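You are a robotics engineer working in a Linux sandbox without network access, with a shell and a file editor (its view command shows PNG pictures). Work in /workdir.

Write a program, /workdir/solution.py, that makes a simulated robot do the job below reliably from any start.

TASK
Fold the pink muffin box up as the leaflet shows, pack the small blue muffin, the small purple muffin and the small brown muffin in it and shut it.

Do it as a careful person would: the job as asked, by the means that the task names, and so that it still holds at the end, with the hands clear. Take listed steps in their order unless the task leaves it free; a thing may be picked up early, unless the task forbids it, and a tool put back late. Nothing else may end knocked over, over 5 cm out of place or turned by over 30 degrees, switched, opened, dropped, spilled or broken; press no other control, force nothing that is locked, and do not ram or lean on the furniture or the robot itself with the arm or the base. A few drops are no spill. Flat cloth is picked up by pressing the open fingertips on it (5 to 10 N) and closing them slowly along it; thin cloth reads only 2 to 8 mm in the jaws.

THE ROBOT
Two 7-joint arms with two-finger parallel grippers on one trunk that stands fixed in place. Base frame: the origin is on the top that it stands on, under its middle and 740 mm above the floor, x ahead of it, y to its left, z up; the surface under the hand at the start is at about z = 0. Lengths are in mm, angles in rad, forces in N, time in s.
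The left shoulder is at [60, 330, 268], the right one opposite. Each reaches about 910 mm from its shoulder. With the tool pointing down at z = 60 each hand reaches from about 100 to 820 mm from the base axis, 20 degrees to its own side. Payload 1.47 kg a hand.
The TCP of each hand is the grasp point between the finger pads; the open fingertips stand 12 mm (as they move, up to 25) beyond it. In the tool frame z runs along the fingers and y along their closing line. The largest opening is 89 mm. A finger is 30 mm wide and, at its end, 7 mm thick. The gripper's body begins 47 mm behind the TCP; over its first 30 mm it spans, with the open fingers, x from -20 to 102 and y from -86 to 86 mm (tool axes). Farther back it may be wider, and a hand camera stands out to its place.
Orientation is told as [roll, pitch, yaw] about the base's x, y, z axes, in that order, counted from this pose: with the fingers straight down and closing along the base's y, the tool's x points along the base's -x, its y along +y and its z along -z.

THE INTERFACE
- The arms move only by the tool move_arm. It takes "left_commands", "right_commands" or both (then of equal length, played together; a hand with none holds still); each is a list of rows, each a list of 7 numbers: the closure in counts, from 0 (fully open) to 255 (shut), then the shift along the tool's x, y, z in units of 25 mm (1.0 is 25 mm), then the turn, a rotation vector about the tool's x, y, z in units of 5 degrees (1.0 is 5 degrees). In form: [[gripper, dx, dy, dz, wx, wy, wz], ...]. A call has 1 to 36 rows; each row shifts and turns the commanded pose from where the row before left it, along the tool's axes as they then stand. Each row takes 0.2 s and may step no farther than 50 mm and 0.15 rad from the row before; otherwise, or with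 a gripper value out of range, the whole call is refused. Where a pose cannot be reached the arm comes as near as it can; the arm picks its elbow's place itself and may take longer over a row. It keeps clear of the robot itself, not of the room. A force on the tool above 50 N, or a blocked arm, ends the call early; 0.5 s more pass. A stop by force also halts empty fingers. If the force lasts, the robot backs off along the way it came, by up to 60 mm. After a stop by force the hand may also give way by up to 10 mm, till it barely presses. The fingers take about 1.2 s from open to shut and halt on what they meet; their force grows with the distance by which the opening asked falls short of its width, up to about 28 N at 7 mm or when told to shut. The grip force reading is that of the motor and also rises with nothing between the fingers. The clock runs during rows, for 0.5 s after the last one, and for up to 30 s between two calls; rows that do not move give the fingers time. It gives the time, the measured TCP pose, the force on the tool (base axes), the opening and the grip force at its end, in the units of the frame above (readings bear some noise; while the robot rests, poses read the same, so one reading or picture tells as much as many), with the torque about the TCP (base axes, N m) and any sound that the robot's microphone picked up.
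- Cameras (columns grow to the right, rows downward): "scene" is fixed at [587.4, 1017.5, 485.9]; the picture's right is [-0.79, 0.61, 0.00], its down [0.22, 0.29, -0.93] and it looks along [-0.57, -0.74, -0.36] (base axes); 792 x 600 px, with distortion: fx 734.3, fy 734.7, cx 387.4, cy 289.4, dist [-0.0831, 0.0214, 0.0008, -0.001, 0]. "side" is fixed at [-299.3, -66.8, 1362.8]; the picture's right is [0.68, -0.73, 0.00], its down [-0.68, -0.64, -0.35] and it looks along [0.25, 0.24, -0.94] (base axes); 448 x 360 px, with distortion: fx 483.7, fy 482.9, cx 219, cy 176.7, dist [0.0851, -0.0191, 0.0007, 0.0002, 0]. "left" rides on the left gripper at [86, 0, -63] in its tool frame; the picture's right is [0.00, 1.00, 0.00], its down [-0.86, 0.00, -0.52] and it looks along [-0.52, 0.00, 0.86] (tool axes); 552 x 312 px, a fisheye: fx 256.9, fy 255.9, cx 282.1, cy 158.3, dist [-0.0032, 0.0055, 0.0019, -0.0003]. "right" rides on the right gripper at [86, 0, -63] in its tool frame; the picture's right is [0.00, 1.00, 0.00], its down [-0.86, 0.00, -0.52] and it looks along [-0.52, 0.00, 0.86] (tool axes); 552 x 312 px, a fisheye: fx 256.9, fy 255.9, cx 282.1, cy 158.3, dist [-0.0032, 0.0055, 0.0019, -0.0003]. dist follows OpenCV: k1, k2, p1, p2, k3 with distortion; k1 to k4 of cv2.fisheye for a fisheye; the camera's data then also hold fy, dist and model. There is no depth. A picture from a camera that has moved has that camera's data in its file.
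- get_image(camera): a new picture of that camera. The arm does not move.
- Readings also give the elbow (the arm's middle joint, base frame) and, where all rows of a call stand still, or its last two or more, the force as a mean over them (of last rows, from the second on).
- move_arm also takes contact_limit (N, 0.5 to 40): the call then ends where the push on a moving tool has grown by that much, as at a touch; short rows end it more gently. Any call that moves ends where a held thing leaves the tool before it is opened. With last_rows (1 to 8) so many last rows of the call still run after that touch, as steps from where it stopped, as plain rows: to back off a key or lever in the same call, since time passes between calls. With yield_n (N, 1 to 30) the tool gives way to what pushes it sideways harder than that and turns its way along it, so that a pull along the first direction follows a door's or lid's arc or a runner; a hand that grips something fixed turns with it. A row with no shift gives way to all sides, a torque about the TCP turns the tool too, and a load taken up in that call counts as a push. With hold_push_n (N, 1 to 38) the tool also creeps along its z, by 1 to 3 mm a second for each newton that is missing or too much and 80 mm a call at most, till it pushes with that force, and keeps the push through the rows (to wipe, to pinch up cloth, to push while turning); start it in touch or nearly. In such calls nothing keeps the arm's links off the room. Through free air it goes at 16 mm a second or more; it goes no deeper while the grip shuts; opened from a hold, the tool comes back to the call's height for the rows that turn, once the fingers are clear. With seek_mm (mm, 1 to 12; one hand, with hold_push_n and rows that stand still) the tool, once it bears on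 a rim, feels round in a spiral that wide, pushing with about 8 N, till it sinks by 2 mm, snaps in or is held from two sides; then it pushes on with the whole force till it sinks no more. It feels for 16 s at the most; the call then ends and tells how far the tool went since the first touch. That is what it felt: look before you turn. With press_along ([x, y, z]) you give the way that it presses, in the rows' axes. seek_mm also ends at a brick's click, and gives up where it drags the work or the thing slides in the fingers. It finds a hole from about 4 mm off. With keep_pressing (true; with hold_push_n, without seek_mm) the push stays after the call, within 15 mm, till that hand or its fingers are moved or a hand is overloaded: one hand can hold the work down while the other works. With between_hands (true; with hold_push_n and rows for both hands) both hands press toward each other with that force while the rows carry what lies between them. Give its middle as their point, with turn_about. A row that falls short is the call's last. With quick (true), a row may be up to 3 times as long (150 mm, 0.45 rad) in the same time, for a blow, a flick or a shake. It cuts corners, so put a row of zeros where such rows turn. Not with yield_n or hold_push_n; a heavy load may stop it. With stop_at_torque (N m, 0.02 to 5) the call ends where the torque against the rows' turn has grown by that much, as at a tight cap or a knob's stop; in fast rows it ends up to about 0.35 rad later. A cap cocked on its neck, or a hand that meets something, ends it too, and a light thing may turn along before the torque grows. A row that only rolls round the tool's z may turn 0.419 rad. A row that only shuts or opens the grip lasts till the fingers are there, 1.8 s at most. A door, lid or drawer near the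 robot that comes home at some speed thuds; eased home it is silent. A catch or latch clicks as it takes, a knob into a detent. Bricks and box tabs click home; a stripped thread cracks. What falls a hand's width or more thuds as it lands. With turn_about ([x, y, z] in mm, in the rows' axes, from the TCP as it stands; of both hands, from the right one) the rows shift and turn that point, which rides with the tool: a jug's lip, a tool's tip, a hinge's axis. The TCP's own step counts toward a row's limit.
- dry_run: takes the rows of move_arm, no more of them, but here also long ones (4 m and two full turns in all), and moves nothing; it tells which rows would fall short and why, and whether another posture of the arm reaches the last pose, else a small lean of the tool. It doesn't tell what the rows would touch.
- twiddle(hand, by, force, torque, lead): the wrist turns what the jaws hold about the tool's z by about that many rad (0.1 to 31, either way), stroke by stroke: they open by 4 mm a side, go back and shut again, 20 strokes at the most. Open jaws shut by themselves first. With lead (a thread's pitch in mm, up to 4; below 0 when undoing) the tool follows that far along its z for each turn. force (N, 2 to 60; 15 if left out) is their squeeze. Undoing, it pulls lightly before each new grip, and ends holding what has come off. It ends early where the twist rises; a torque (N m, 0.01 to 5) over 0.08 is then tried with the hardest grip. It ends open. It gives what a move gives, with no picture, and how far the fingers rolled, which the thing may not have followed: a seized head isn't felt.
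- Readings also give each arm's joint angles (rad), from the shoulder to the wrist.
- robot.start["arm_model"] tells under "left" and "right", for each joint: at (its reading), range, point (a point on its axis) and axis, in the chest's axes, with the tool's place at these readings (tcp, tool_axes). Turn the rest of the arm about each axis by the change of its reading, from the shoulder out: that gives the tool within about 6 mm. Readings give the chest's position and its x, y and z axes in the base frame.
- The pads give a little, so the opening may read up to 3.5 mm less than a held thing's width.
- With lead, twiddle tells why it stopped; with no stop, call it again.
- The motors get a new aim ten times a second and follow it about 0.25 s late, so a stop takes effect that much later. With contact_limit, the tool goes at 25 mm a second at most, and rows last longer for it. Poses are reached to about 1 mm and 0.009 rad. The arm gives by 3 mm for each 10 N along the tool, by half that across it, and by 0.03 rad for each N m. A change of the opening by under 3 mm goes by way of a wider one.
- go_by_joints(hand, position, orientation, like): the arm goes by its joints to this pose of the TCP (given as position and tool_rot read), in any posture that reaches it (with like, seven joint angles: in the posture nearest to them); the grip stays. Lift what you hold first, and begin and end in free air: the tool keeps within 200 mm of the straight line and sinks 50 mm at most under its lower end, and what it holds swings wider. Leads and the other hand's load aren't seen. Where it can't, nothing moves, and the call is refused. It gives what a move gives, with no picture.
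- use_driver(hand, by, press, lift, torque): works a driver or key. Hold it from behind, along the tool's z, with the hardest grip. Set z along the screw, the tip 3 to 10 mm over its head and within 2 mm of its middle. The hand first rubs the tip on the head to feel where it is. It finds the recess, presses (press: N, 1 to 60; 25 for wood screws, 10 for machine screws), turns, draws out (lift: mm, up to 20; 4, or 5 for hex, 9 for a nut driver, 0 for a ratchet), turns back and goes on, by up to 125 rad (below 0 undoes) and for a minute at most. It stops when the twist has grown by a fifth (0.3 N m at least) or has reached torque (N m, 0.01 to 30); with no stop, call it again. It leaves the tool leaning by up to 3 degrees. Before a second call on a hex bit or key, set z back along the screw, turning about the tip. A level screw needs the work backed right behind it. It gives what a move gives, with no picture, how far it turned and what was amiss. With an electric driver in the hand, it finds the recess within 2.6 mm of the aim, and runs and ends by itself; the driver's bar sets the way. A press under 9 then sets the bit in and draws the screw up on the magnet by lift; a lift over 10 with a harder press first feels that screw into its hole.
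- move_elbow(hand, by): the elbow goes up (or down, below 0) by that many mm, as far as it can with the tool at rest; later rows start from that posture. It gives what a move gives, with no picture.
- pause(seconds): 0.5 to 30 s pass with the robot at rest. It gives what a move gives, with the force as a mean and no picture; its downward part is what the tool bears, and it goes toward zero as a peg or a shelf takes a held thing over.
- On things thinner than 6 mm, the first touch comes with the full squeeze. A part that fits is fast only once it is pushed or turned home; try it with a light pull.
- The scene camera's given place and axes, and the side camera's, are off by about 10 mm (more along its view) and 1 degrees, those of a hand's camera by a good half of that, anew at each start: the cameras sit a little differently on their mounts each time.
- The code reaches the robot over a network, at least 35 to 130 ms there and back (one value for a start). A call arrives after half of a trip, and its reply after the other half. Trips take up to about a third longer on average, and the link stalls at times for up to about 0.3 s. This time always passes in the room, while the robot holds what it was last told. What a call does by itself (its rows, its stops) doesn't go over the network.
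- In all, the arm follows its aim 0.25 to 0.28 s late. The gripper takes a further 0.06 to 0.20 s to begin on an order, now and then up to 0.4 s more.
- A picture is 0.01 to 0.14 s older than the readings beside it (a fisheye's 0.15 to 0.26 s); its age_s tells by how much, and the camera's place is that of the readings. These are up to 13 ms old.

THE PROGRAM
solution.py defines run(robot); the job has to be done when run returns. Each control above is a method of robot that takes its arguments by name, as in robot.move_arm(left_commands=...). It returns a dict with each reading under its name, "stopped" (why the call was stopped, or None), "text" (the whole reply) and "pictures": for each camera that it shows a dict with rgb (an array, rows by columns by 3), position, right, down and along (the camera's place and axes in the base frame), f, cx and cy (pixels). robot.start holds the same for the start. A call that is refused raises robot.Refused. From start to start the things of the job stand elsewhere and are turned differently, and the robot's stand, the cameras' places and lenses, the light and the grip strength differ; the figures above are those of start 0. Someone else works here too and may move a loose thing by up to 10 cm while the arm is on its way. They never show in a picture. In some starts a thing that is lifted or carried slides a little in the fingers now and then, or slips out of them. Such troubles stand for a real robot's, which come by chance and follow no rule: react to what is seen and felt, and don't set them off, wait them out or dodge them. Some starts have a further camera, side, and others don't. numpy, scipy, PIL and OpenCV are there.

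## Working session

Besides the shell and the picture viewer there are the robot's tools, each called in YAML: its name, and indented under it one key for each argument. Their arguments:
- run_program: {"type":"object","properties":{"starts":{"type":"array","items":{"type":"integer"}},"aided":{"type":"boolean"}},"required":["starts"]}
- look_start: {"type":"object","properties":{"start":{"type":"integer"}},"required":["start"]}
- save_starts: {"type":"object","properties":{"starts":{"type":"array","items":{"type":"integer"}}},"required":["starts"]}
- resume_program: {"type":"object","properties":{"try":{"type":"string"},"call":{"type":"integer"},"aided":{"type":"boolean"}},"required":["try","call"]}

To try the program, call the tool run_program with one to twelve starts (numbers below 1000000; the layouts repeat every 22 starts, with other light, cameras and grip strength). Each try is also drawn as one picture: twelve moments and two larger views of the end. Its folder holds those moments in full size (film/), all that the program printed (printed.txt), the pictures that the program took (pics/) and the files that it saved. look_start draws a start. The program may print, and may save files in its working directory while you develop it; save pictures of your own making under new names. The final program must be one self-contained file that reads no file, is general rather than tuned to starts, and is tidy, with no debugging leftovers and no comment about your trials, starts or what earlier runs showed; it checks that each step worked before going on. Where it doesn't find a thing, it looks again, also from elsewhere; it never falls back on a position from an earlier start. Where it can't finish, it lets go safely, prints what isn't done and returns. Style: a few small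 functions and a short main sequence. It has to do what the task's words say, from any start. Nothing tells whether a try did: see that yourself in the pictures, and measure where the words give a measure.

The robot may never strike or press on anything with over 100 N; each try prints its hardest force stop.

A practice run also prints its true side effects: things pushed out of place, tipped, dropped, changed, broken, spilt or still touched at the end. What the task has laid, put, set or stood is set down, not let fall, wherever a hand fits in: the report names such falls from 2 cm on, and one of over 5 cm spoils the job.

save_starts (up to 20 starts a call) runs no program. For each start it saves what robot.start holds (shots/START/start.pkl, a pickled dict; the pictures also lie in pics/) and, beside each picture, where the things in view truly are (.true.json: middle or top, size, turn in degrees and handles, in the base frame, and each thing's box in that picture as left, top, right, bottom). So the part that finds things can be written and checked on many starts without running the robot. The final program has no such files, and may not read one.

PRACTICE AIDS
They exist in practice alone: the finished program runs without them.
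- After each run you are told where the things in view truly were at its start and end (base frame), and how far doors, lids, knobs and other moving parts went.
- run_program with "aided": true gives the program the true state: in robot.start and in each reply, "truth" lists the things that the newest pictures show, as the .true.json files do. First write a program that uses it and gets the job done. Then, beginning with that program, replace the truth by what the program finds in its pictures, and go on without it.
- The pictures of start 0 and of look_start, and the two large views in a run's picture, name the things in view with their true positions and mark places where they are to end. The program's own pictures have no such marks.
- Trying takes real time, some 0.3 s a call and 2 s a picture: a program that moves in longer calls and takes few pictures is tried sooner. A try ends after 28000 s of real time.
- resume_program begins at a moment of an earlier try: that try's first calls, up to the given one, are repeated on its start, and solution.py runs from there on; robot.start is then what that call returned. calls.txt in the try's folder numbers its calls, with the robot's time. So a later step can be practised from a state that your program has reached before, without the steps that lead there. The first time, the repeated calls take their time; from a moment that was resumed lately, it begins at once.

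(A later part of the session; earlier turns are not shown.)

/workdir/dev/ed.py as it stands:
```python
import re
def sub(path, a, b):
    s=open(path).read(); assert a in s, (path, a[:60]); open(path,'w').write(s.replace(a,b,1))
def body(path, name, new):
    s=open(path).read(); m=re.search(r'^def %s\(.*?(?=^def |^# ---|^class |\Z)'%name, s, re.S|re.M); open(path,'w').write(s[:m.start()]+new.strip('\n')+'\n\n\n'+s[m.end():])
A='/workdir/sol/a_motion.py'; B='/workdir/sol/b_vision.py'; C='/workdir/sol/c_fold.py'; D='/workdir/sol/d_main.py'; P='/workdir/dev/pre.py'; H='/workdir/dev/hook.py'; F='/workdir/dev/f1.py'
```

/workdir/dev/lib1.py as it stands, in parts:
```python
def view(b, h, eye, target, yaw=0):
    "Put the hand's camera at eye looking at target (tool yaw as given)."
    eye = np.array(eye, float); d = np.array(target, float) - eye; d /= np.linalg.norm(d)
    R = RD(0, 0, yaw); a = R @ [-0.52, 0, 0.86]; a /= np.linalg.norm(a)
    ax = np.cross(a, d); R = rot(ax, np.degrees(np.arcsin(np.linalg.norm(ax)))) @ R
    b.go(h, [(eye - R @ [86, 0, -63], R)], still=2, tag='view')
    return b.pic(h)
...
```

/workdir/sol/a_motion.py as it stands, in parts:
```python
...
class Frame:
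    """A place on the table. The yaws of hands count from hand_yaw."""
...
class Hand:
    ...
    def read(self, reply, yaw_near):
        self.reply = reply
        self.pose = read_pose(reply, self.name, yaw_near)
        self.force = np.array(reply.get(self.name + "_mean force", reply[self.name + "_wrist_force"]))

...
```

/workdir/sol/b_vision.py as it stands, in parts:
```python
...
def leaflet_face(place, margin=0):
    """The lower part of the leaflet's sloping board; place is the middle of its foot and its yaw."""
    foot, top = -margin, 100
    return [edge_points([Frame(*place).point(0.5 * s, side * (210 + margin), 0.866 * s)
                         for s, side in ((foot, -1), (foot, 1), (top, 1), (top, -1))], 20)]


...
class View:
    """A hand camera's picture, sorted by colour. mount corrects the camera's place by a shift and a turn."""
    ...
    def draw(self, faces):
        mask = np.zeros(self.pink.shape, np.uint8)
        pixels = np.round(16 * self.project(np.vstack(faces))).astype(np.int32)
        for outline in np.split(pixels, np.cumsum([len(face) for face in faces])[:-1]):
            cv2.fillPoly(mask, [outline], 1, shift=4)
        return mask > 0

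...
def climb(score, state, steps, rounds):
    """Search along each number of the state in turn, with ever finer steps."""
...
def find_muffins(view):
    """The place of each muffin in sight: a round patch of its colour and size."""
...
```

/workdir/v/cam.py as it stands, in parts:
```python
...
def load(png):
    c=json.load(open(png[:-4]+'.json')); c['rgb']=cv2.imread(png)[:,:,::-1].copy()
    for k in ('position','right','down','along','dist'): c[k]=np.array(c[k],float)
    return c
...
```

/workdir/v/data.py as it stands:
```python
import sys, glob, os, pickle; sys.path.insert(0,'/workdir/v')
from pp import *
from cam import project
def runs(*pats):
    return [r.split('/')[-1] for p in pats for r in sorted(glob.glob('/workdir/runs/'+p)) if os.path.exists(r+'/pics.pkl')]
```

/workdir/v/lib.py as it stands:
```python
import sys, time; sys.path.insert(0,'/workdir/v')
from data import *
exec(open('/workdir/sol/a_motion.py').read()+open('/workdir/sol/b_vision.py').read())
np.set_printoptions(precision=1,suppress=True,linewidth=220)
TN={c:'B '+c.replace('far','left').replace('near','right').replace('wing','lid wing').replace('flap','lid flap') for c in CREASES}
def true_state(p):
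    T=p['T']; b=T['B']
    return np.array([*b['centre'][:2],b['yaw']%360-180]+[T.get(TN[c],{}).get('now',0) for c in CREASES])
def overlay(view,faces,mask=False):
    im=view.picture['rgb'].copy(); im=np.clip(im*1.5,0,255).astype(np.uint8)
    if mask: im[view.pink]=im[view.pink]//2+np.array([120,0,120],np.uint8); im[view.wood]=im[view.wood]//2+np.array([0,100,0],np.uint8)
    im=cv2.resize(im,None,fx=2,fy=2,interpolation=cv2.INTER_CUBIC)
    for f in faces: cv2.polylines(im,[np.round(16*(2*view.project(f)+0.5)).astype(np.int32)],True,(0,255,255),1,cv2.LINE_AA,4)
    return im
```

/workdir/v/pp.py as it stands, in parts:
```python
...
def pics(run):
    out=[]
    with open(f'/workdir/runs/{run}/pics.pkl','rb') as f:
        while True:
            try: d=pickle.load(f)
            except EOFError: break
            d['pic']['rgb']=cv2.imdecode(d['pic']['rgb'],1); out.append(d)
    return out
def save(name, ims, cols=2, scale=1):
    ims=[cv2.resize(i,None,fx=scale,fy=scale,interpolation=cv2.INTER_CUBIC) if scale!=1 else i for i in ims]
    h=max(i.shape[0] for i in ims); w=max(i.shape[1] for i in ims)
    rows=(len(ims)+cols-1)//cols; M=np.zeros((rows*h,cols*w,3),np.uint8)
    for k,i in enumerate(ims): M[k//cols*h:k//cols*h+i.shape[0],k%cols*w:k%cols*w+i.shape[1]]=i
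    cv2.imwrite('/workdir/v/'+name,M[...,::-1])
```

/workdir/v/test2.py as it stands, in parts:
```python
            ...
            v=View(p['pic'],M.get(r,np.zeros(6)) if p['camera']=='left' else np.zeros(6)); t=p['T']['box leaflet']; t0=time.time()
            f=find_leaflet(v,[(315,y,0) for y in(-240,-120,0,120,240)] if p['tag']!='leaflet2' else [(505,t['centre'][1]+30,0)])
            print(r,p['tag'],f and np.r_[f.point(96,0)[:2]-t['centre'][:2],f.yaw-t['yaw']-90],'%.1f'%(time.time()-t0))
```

View /workdir/v/a.png

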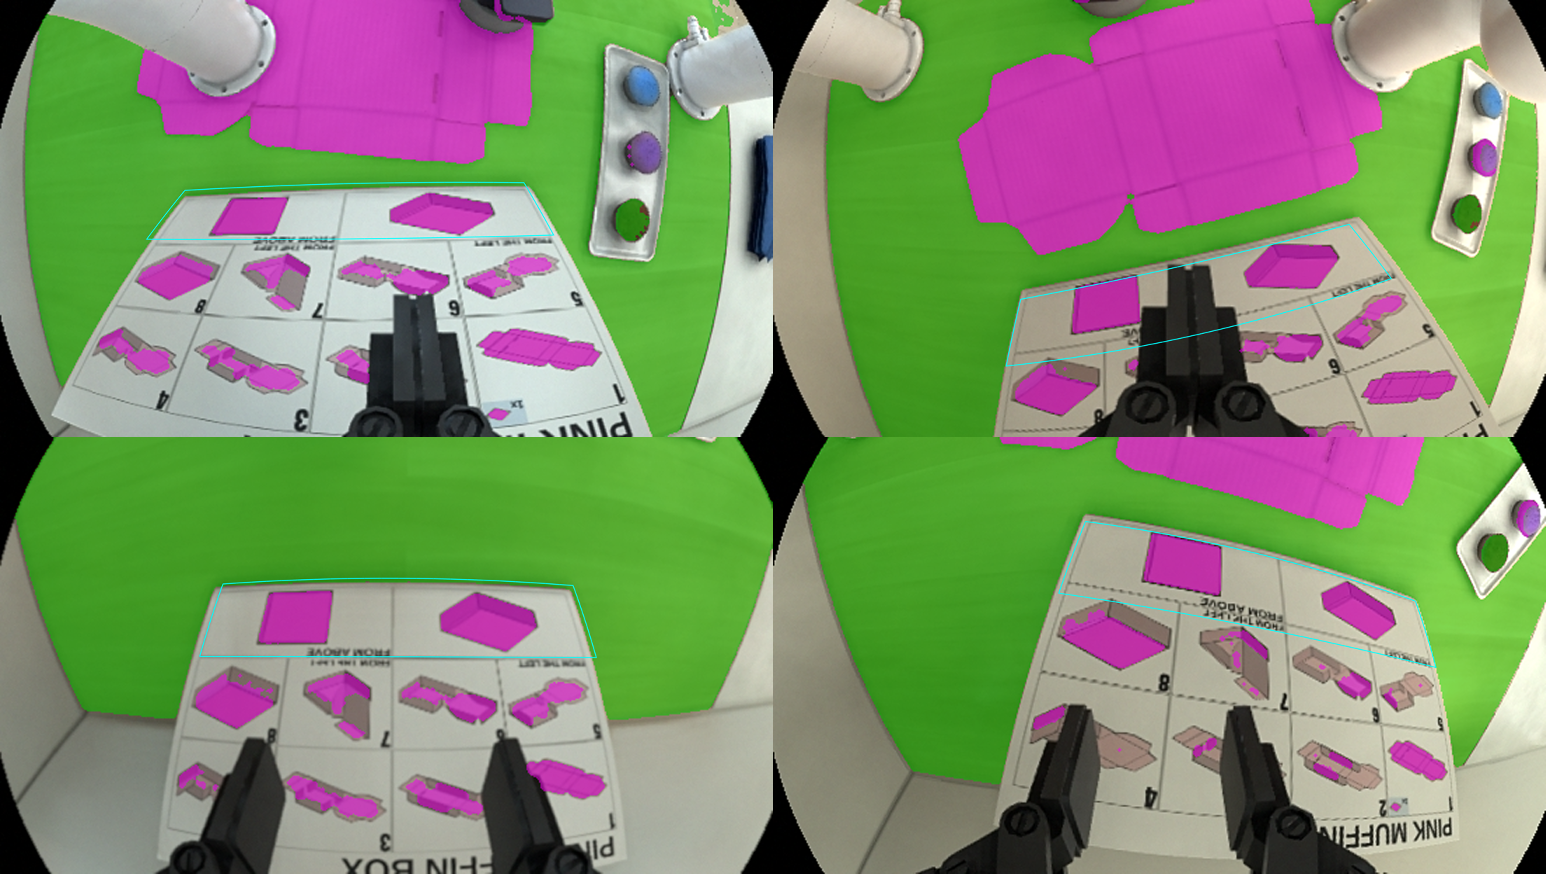

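```bash
cd /workdir; cat > /tmp/e.py <<'E'
import sys; sys.path.insert(0,'/workdir/dev')
from ed import *
body(B,'find_leaflet','''
def find_leaflet(view, guesses):
    """The place of the white board, which has the table or the blank round it, or None."""
    def score(place):
        return 2 * worth[view.draw(leaflet_face(place))].sum() - worth[view.draw(leaflet_face(place, 35))].sum()

    _, labels, stats, _ = cv2.connectedComponentsWithStats(view.pink.astype(np.uint8))
    ground = view.wood | view.pink & (stats[:, cv2.CC_STAT_AREA] > 4000)[labels]
    worth = np.where(ground, -1, 1)
    place = max((climb(score, np.array(guess, float), [32, 32, 8], 5) for guess in guesses), key=score)
    board = view.draw(leaflet_face(place))
    border = view.draw(leaflet_face(place, 35)) & ~board
    print(board.sum(), '%.2f %.2f %.2f' % (view.white[board].mean(), ground[board].mean(), ground[border].mean()), end=' ')
    found = board.sum() > 4000 and view.white[board].mean() > 0.4 and ground[board].mean() < 0.1 < 0.7 < ground[border].mean()
    return Frame(*place) if found else None
''')
E
python3 /tmp/e.py;  python3 v/test2.py '050*'
cat > v/test3.py <<'E'
exec(open('/workdir/v/lib.py').read())
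M=pickle.load(open('/workdir/v/mounts.pkl','rb'))
for r in runs(*sys.argv[1].split(',')):
    if r not in M: continue
    for p in pics(r):
        if p['tag'] in sys.argv[2].split(',') and p['camera']=='left':
            v=View(p['pic'],M[r]); f=find_muffins(v); o=''
            for c in('blue','purple','brown'):
                t=np.array(p['T']['small %s muffin'%c]['centre']); d=np.linalg.norm(t[:2]-p['read']['left_position'][:2])
                o+=' %s%s %-14s'%(c[:2],'*' if d<20 else ' ',(f[c]-t[:2]) if c in f else '-')
            print(r,p['tag'],o)
E
python3 v/test3.py '052*,050_start[3457]' muffin,packed,'back wall'
```

```text
14702 0.75 0.00 0.93 050_start0 leaflet [-0.1 -5.2 -0.5] 0.6
12488 0.71 0.01 0.96 050_start0 first [-2.1 -5.2 -0.5] 0.6
14521 0.76 0.00 0.95 050_start0 leaflet2 [1. 0. 0.] 0.1
14472 0.75 0.01 0.95 050_start1 leaflet [-3.  -9.5  0.5] 0.7
12102 0.72 0.01 0.95 050_start1 first [-1.1 -8.6  1. ] 0.6
14595 0.76 0.00 0.96 050_start1 leaflet2 [2. 0. 0.] 0.1
15055 0.78 0.00 0.96 050_start12 leaflet [-0.5  2.3  0. ] 0.5
12768 0.65 0.00 0.97 050_start12 first [-2.5  2.3  0. ] 0.8
14672 0.78 0.00 0.97 050_start12 leaflet2 [-2.  0.  0.] 0.1
13984 0.76 0.00 0.98 050_start16 leaflet [0.6 0.4 0. ] 1.0
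13212 0.56 0.01 0.20 050_start16 first None 0.7
14762 0.76 0.00 0.99 050_start16 leaflet2 [2. 0. 0.] 0.1
13274 0.77 0.00 0.98 050_start2 leaflet [-5.9 -2.1 -0.5] 0.6
12539 0.65 0.02 0.55 050_start2 first None 0.4
15504 0.76 0.01 0.97 050_start2 leaflet2 [-1. -2.  0.] 0.1
15041 0.76 0.02 0.31 050_start3 leaflet None 0.7
12831 0.82 0.00 0.20 050_start3 first None 0.6
14834 0.75 0.01 0.96 050_start3 leaflet2 [7. 2. 0.] 0.1
14985 0.74 0.00 0.88 050_start4 leaflet [ 8.  -9.2 -0.5] 1.0
13165 0.69 0.00 0.90 050_start4 first [12.  -7.2 -0.5] 0.5
15190 0.77 0.00 0.96 050_start4 leaflet2 [ 2.   1.2 -0.5] 0.1
14937 0.76 0.00 0.95 050_start5 leaflet [ 4.  -2.5 -0.5] 0.5
12708 0.72 0.00 0.95 050_start5 first [ 4.  -3.7  0. ] 0.5
14835 0.75 0.01 0.96 050_start5 leaflet2 [  4. -12.   0.] 0.1
15286 0.75 0.00 0.96 050_start6 leaflet [-10.3   5.8  -0.5] 0.8
12954 0.61 0.00 0.95 050_start6 first [-10.3   3.8  -0.5] 0.5
14874 0.76 0.01 1.00 050_start7 leaflet [-0.1 -5.   0. ] 0.5
12500 0.69 0.00 0.96 050_start7 first [-0.1 -5.   0. ] 0.5
14758 0.77 0.00 1.00 050_start7 leaflet2 [ 1. -4.  0.] 0.1
11416 0.77 0.01 0.96 050_start9 leaflet [10.6 -9.2  0.5] 0.6
9954 0.76 0.01 0.97 050_start9 first [12.6 -9.2  0.5] 0.6
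15295 0.76 0.00 0.96 050_start9 leaflet2 [ 0. -2.  0.] 0.1
052_start0 back wall  bl  [-1.5 -0.1]    pu  [-3.2  0. ]    br  [-0.5 -2. ]   
052_start0 muffin  bl  [-2.2  2.7]    pu* [-1.   2.2]    br  [2.5 1.1]     
052_start0 muffin  bl* [0.3 2. ]      pu  [-1.8 -4.3]    br  [ 4.6 -0.5]   
052_start0 muffin  bl  -              pu  -              br* [-1.   2.3]   
052_start0 packed  bl  [1.7 0.6]      pu  [-1.3  1.6]    br  [1.4 0.7]     
052_start1 back wall  bl  [-2. -6.]      pu  [-0.8 -3.3]    br  [ 0.7 -3.6]   
052_start1 muffin  bl  [-1.4 -3.4]    pu  [ 0.1 -1.2]    br* [0.3 0.7]     
052_start1 muffin  bl  [-0.7 -2.2]    pu* [0.1 0.2]      br  -             
052_start1 muffin  bl* [-2.3  0.2]    pu  -              br  -             
052_start1 packed  bl  [1.  1.9]      pu  [ 0.6 -1.6]    br  [1.  0.4]     
052_start12 back wall  bl  [-0.1  1.3]    pu  [-0.1 -0.3]    br  [5.1 2.7]     
052_start12 muffin  bl  -              pu  -              br* [ 2.9 -1. ]   
052_start12 muffin  bl  [-0.8  0.3]    pu* [-0.9 -1.2]    br  -             
052_start12 muffin  bl* [1.1 1.2]      pu  [2.5 0.4]      br  [-4.8  5.9]   
052_start12 packed  bl  [3.2 1.6]      pu  [ 1.5 -1.3]    br  [3.5 0.2]     
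052_start5 back wall  bl  -              pu  [ 0.6 -0.8]    br  [ 3.9 -2.8]   
052_start5 muffin  bl* [ 1.5 -3.2]    pu  [ 0.7 -3. ]    br  -             
052_start5 muffin  bl  -              pu* [ 2.  -2.6]    br  [-1.1 -2.5]   
052_start5 muffin  bl  -              pu  -              br* [ 2.9 -3. ]   
052_start5 packed  bl  [ 2.  -2.1]    pu  [ 4.6 -1.5]    br  [ 2.8 -0.6]   
052_start6 back wall  bl  [ 0.1 -5. ]    pu  [ 0.9 -3.8]    br  [ 2.1 -5.6]   
052_start6 muffin  bl* [-1.4 -0.7]    pu  [-2.  2.]      br  [-5.9  4.7]   
052_start6 muffin  bl  -              pu* [2.2 0.4]      br  [-0.5  2.4]   
052_start6 muffin  bl  [0.4 0. ]      pu  [ 2.1 -2.3]    br* [1.9 0.7]     
052_start6 packed  bl  [0.3 0.1]      pu  [ 5.1 -3.4]    br  [4.1 0.9]     
052_start9 back wall  bl  [ 1.7 -3.2]    pu  [ 0.6 -0.2]    br  [ 2.4 -3.8]   
052_start9 muffin  bl* [-0.6  1.5]    pu  [0.5 2.9]      br  [-3.1  3.9]   
052_start9 muffin  bl  -              pu* [2.3 3.2]      br  [-0.2  4. ]   
052_start9 muffin  bl  -              pu  -              br* [2.2 2.5]     
052_start9 packed  bl  [1.5 0.4]      pu  [2.3 0.6]      br  [4.  2.4]     
050_start3 back wall  bl  [-0.3 -3.3]    pu  [ 0.4 -1.3]    br  [ 2.1 -2.4]   
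050_start3 muffin  bl* [-2.2 -1.9]    pu  -              br  [-6.  -2.2]   
050_start3 muffin  bl  -              pu* -              br  [-4.  -0.4]   
050_start3 muffin  bl  -              pu  [ 1.8 -2.2]    br* [ 1.4 -1.7]   
050_start3 packed  bl  [ 0.3 -0.2]    pu  [ 0.8 -0.8]    br  [1.9 0.8]     
050_start4 back wall  bl  [ 0.3 -1.5]    pu  [ 1.6 -2.2]    br  [4.8 0.1]     
050_start4 muffin  bl  -              pu  [-1.9 -1.5]    br* [1.6 6.8]     
050_start4 muffin  bl  [-3.6 -3.7]    pu* [0.3 2.4]      br  -             
050_start4 muffin  bl* [0.2 3.4]      pu  -              br  -             
050_start4 packed  bl  [2.7 2.3]      pu  [-0.4  1.6]    br  [2.3 1.3]     
050_start5 back wall  bl  -              pu  [0.3 1.2]      br  [ 3.7 -0.8]   
050_start5 muffin  bl* [ 0.8 -2. ]    pu  [-0.3 -2.2]    br  -             
050_start5 muffin  bl  -              pu* [ 1.7 -1.1]    br  [-0.2 -1.5]   
050_start5 muffin  bl  -              pu  -              br* [ 2.7 -1.5]   
050_start5 packed  bl  [ 1.  -1.7]    pu  [ 2.8 -1. ]    br  [2.6 0.7]     
050_start7 back wall  bl  [-0.8  1.9]    pu  [-0.8 -0.1]    br  [2.6 0. ]     
050_start7 muffin  bl  -              pu  -              br* [ 2.1 -0.4]   
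050_start7 muffin  bl  [ 0.  -0.3]    pu* [ 0.1 -1.7]    br  -             
050_start7 muffin  bl* [-0.   1.6]    pu  [0.2 0.4]      br  [-2.   5.4]   
050_start7 packed  bl  [1.7 3.1]      pu  [ 1.2 -0.9]    br  [2.6 1.2]     
```

```bash
cd /workdir; cat > /tmp/e.py <<'E'
import sys; sys.path.insert(0,'/workdir/dev')
from ed import *
body(B,'find_leaflet','''
def find_leaflet(view, guesses):
    """The place of the white board, which has the table or the blank round it, or None."""
    def score(place):
        board = view.draw(leaflet_face(place))
        border = view.draw(leaflet_face(place, 35)) & ~board
        if min(board.sum(), border.sum()) < 3000:
            return -1
        return ground[border].mean() - ground[board].mean()

    _, labels, stats, _ = cv2.connectedComponentsWithStats(view.pink.astype(np.uint8))
    ground = view.wood | view.pink & (stats[:, cv2.CC_STAT_AREA] > 4000)[labels]
    place = max((climb(score, np.array(guess, float), [32, 32, 8], 5) for guess in guesses), key=score)
    if score(place) > 0.7 and view.white[view.draw(leaflet_face(place))].mean() > 0.4:
        return Frame(*place)
    return None
''')
sub('/workdir/v/test2.py',"[(315,y,0) for y in(-240,-120,0,120,240)]","[(x,y,0) for x in (230,330) for y in(-240,-80,80,240)]")
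E
python3 /tmp/e.py;  python3 v/test2.py '050*,048_start[0167]' | awk '{printf "%s | ", $0; if (NR%3==0) print ""}'
cat > /tmp/a.py <<'E'
exec(open('/workdir/v/lib.py').read())
P=[p for p in pics('050_start3') if p['tag']=='muffin']+[p for p in pics('050_start4') if p['tag']=='muffin'][:1]
ims=[]
for p in P:
    v=View(p['pic'],np.zeros(6)); im=p['pic']['rgb'].copy(); ims.append(im.copy())
    for c,col in (('blue',(0,255,255)),('purple',(255,255,0)),('brown',(0,255,0))): im[v.muffins[c]]=col
    ims.append(im); print(p['n'],[p['T']['small %s muffin'%c]['centre'] for c in ('blue','purple','brown')])
save('a.png',ims,4,0.9)
E
python3 /tmp/a.py; grep -n -E "muffin" runs/050_start3/log.txt | cut -c1-170 | head -24
```

```text
050_start0 leaflet [-3.1 -5.2 -0.5] 1.1 | 050_start0 first [-3.1 -4.4  0. ] 0.9 | 050_start0 leaflet2 [-1.  -1.2  0.5] 0.1 | 
050_start1 leaflet [-4.  -9.5  0.5] 1.1 | 050_start1 first [-2.1 -7.8  1.5] 1.0 | 050_start1 leaflet2 [0. 0. 0.] 0.1 | 
050_start12 leaflet [-1.5  0.3  0. ] 0.9 | 050_start12 first [-3.5  0.3  0. ] 1.1 | 050_start12 leaflet2 [-4.  0.  0.] 0.1 | 
050_start16 leaflet [-0.3 -0.5 -0.5] 1.1 | 050_start16 first [-2.4 -1.6  0. ] 1.1 | 050_start16 leaflet2 [2. 0. 0.] 0.1 | 
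050_start2 leaflet [-5.1 -1.  -1. ] 1.0 | 050_start2 first [-6.9 -6.1 -0.5] 1.4 | 050_start2 leaflet2 [-1. -2.  0.] 0.1 | 
050_start3 leaflet [2.  7.7 0. ] 1.1 | 050_start3 first [ 4.   6.8 -0.5] 0.8 | 050_start3 leaflet2 [5.  1.7 1. ] 0.2 | 
050_start4 leaflet [ 5.  -6.3  0. ] 1.1 | 050_start4 first [ 9.  -6.3  0. ] 1.1 | 050_start4 leaflet2 [0. 2. 0.] 0.2 | 
050_start5 leaflet [ 3.  -5.7  0. ] 1.7 | 050_start5 first [ 3.  -4.5 -0.5] 1.5 | 050_start5 leaflet2 [ 4. -8.  0.] 0.2 | 
050_start6 leaflet [-11.1   7.   -1. ] 1.2 | 050_start6 first [-11.3   5.8  -0.5] 1.6 | 050_start7 leaflet [ 0.9 -3.   0. ] 1.5 | 
050_start7 first [-1.1 -3.   0. ] 1.2 | 050_start7 leaflet2 [ 1. -4.  0.] 0.1 | 050_start9 leaflet [11.5 -8.   0. ] 1.5 | 
050_start9 first [ 11.5 -10.    0. ] 1.0 | 050_start9 leaflet2 [0. 2. 0.] 0.1 | 048_start0 leaflet [-5.1 -4.4  0. ] 1.4 | 
048_start0 first [-3.1 -5.2 -0.5] 1.4 | 048_start1 leaflet [-4.  -8.3  0. ] 1.3 | 048_start1 first [ -2.  -11.5   0.5] 1.2 | 
048_start6 leaflet [-11.3  11.8  -0.5] 1.1 | 048_start6 first [-11.5   2.6   0. ] 1.1 | 048_start7 leaflet [ 0.9 -1.   0. ] 1.0 | 
048_start7 first [-1.1 -5.   0. ] 1.0 | 385 [[98.0, 199.0, 21.0], [186.0, 199.0, 21.0], [273.0, 184.0, 21.0]]
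395 [[397.0, 67.0, 20.0], [186.0, 199.0, 21.0], [273.0, 184.0, 21.0]]
406 [[397.0, 67.0, 20.0], [178.0, 208.0, 21.0], [273.0, 184.0, 21.0]]
357 [[234.0, 593.0, 21.0], [171.0, 531.0, 21.0], [98.0, 481.0, 21.0]]
395:#386 pick_muffin L[ 97.5 198.4 16.2] w82 |
396:#387 pick_muffin L[ 98.2 197.8 17. ] w53 | bl(98,198,21)
397:#388 pick_muffin L[ 98.2 198.4 102.3] w53 | bl(98,199,106)
399:#390 set_muffin L[397.5 67.3 23.5] w53 | bl(397,67,27)
400:#391 set_muffin L[397.7 67. 16. ] w53 row 7: TOUCH | bl(397,67,20)
401:#392 set_muffin L[398.1 67.1 17.3] w60 |
405:#396 pick_muffin L[186.3 197.7 20. ] w85 F[-1 -2 5] | pu(173,199,20)
406:#397 pick_muffin L[187.9 195.4 26.7] w55 F[-2 1 16] | pu(180,204,23 t9)
407:#398 pick_muffin L[186.1 198.2 46.1] w46 F[1 0 1] row 4: LEFT | pu(178,208,21)
408:#399 pick_muffin L[185. 200.3 100. ] w46 |
410:#401 set_muffin L[333.9 66. 23. ] w46 |
411:#402 set_muffin L[333.5 66.4 11.6] w46 |
412:#403 set_muffin L[333.8 66.5 14.1] w61 |
416:#407 pick_muffin L[273.1 184.5 16.2] w82 |
417:#408 pick_muffin L[272.9 184.3 17.1] w53 | br(274,184,21)
418:#409 pick_muffin L[272.1 183.7 102.6] w53 | br(273,184,106)
420:#411 set_muffin L[366.5 12.5 22.7] w53 | br(367,12,27)
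421:#412 set_muffin L[367.1 12.4 15.8] w53 row 8: TOUCH | br(367,12,20)
422:#413 set_muffin L[367.1 12.5 17.1] w61 |
```

View /workdir/v/a.png

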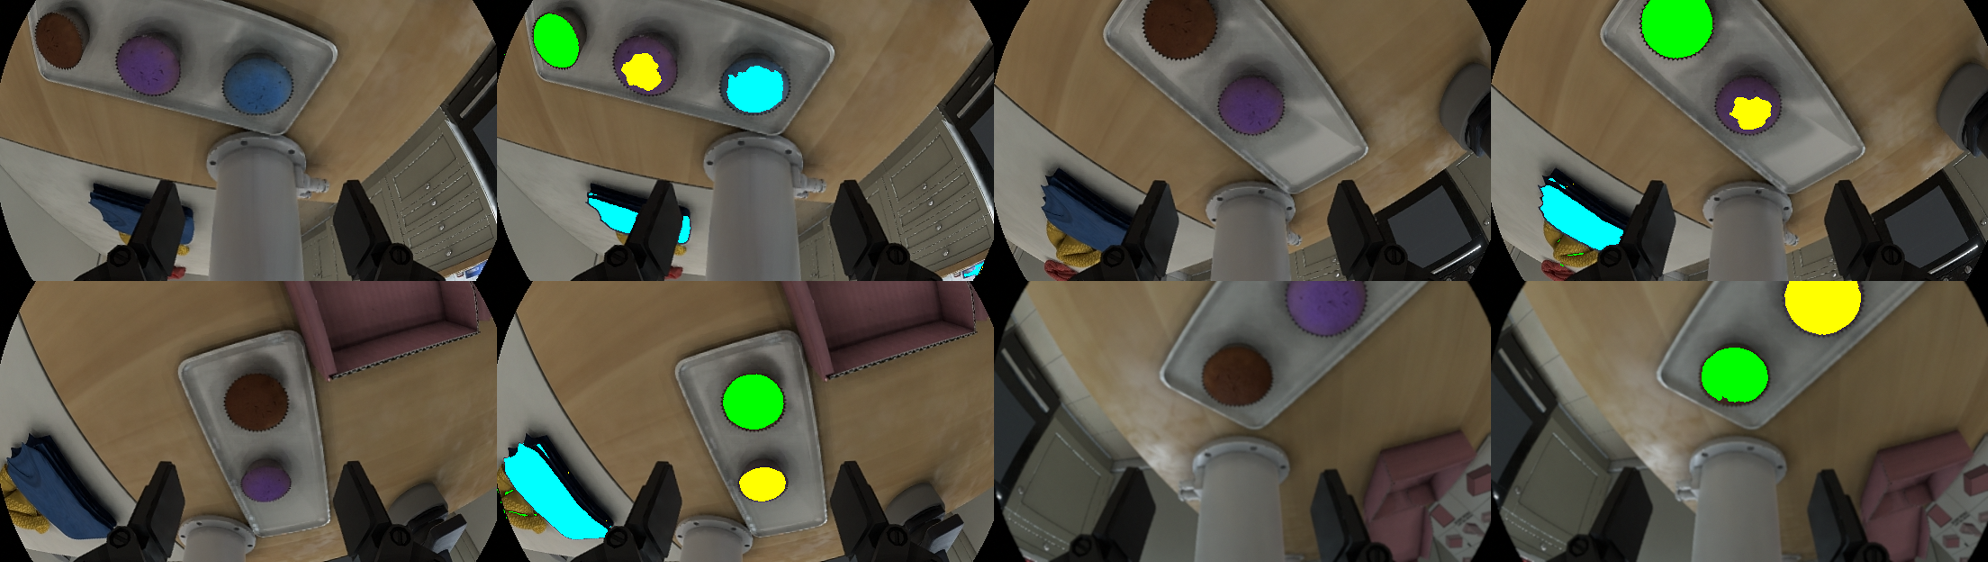

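```bash
cd /workdir; grep -h -o "lock_tabs.*heard.*" runs/0{48,49,50,51,52}*/log.txt | sed 's/.*heard/heard/' | sort | uniq -c; grep -h "heard" runs/0{50,51,52}*/log.txt | grep -v lock_tabs | awk '{print $2}' | sort | uniq -c; grep -h "heard" runs/0{50,51,52}*/log.txt | grep -v lock_tabs | cut -c1-160 | head; grep -c "NO CLICK" runs/0{48,49,50,51,52}*/log.txt | grep -v ":0"; grep -h TROUBLE runs/0{49,50,51,52}*/log.txt | sort | uniq -c; python3 - <<'E'
import pickle
f=open('/workdir/runs/052_start0/rec.pkl','rb')
while 1:
    n,r=pickle.load(f)
    if 'click' in r['text']:
        print({k:v for k,v in r.items() if k not in('truth','text')}); print(r['text'][:1500]); break
E
grep lock_tabs runs/052_start0/log.txt | cut -c1-150
```

```text
     24 heard: click, click
      1 TROUBLE carried a panel did not come up with the finger
      1 TROUBLE far wing the right hand cannot reach its place
      1 TROUBLE front no wall of the box is between the fingers
      1 TROUBLE front the left hand was stopped in row 2 (left hand): the force on the tool passed its limit at 50 N (the readings are from after the stop); the commanded pose is now the measured one
      4 TROUBLE packed the left hand found nothing to rest on
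      1 TROUBLE packed the right hand was stopped in row 3 (right hand): the force on the tool passed its limit at 51 N (the readings are from after the stop); the commanded pose is now the measured one
      1 TROUBLE packed the right hand was stopped in row 4 (right hand): the force on the tool passed its limit at 61 N (the readings are from after the stop); the commanded pose is now the measured one
      1 TROUBLE packed the right hand was stopped in row 5 (right hand): the force on the tool passed its limit at 61 N (the readings are from after the stop); the commanded pose is now the measured one
      2 TROUBLE the left hand cannot reach its place
      1 TROUBLE the right hand cannot reach its place
      1 TROUBLE the right hand was stopped in row 10 (right hand): the force on the tool passed its limit at 50 N (the readings are from after the stop); the commanded pose is now the measured one
      1 TROUBLE the right hand was stopped in row 10 (right hand): the force on the tool passed its limit at 69 N (the readings are from after the stop); the commanded pose is now the measured one
      1 TROUBLE the right hand was stopped in row 2 (right hand): the arm was blocked (forearm on something outside); the commanded pose is now the measured one
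      1 TROUBLE the right hand was stopped in row 3 (right hand): the arm was blocked (forearm on something outside); the commanded pose is now the measured one
{'stopped': None, 'clock': 386.5, 'left_position': [356.2, 72.4, 39.4], 'left_tool_rot': [0.0, -0.347, -3.122], 'left_wrist_force': [0.7, 0.8, -0.7], 'left_mean force': [0.33, 0.31, -0.06], 'left_moment': [-0.11, -0.05, 0.03], 'left_grip_width': 9.7, 'left_grip_force': 9.6, 'left_joint angles': [0.674, 0.279, -0.054, 2.269, 0.283, 0.897, 0.428], 'left_elbow': [165.4, 251.1, 535.0], 'right_position': [271.4, 67.3, 76.5], 'right_tool_rot': [0.459, 0.016, -1.557], 'right_wrist_force': [-0.5, -5.8, 35.4], 'right_mean force': [-0.54, -6.31, 35.97], 'right_still pressing with': 37, 'right_moment': [-0.13, -0.26, -0.09], 'right_grip_width': 0.0, 'right_grip_force': 22.5, 'right_joint angles': [0.665, 0.162, 0.536, 2.409, -0.963, 0.62, 0.419], 'right_elbow': [114.5, -252.5, 548.9], "left joints allow a turn about the tool's z of": [4.363, -2.793], 'chest position': [-0.2, -0.1, 267.8], 'chest axes': [[1.0, 0.0, 0.0003], [0.0, 1.0, 0.0001], [-0.0003, -0.0001, 1.0]], 'heard': 'click, click'}
clock: 386.5
left_position: [356.2, 72.4, 39.4]
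left_tool_rot: [0.0, -0.347, -3.122]
left_wrist_force: [0.7, 0.8, -0.7]
left_mean force: [0.33, 0.31, -0.06]
left_moment: [-0.11, -0.05, 0.03]
left_grip_width: 9.7
left_grip_force: 9.6
left_joint angles: [0.674, 0.279, -0.054, 2.269, 0.283, 0.897, 0.428]
left_elbow: [165.4, 251.1, 535.0]
right_position: [271.4, 67.3, 76.5]
right_tool_rot: [0.459, 0.016, -1.557]
right_wrist_force: [-0.5, -5.8, 35.4]
right_mean force: [-0.54, -6.31, 35.97]
right_still pressing with: 37
right_moment: [-0.13, -0.26, -0.09]
right_grip_width: 0.0
right_grip_force: 22.5
right_joint angles: [0.665, 0.162, 0.536, 2.409, -0.963, 0.62, 0.419]
right_elbow: [114.5, -252.5, 548.9]
left joints allow a turn about the tool's z of: [4.363, -2.793]
chest position: [-0.2, -0.1, 267.8]
chest axes: [[1.0, 0.0, 0.0003], [0.0, 1.0, 0.0001], [-0.0003, -0.0001, 1.0]]
heard: click, click
#195 lock_tabs L[348.1 71.3 26.1] w16 F[ 0 -2 1] | FW90 IW121 WT48
#196 lock_tabs L[347.6 68.9 16. ] w16 F[ 0 -2 -1] | IW123 WT47
#198 lock_tabs R[265.2 -79.5 126.3] w0 |
#199 lock_tabs R[248.9 11.7 109.4] w0 |
#202 lock_tabs R[282. 67.5 57.6] w0 F[ 4 4 13] | B(335,-7 y2.0) IW118 WT54
#203 lock_tabs R[282.1 69. 55.8] w0 F[ 0 -4 31] | B(334,-7 y1.0 t2) FW89 IW101 WT72
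#204 lock_tabs L[347.7 72.2 15.8] w10 | B(334,-7 y1.0) FW90 IW97 LS89 RS89 WT84 heard: click, click
#205 lock_tabs L[347.9 70.4 15.6] w15 F[-1 3 1] | B(334,-7 y1.0 t2) IW91 WT90
#206 lock_tabs pic scene |
#207 lock_tabs R[ 336.3 -110.2 118.3] w0 | B(333,-8 y1.0) FW89 WT88
#208 lock_tabs L[348.1 65.3 16.1] w30 |
#209 lock_tabs L[357.4 52.9 45. ] w75 | B(336,-10 y0.0)
#210 lock_tabs L[377.1 65.8 120. ] w80 |
```

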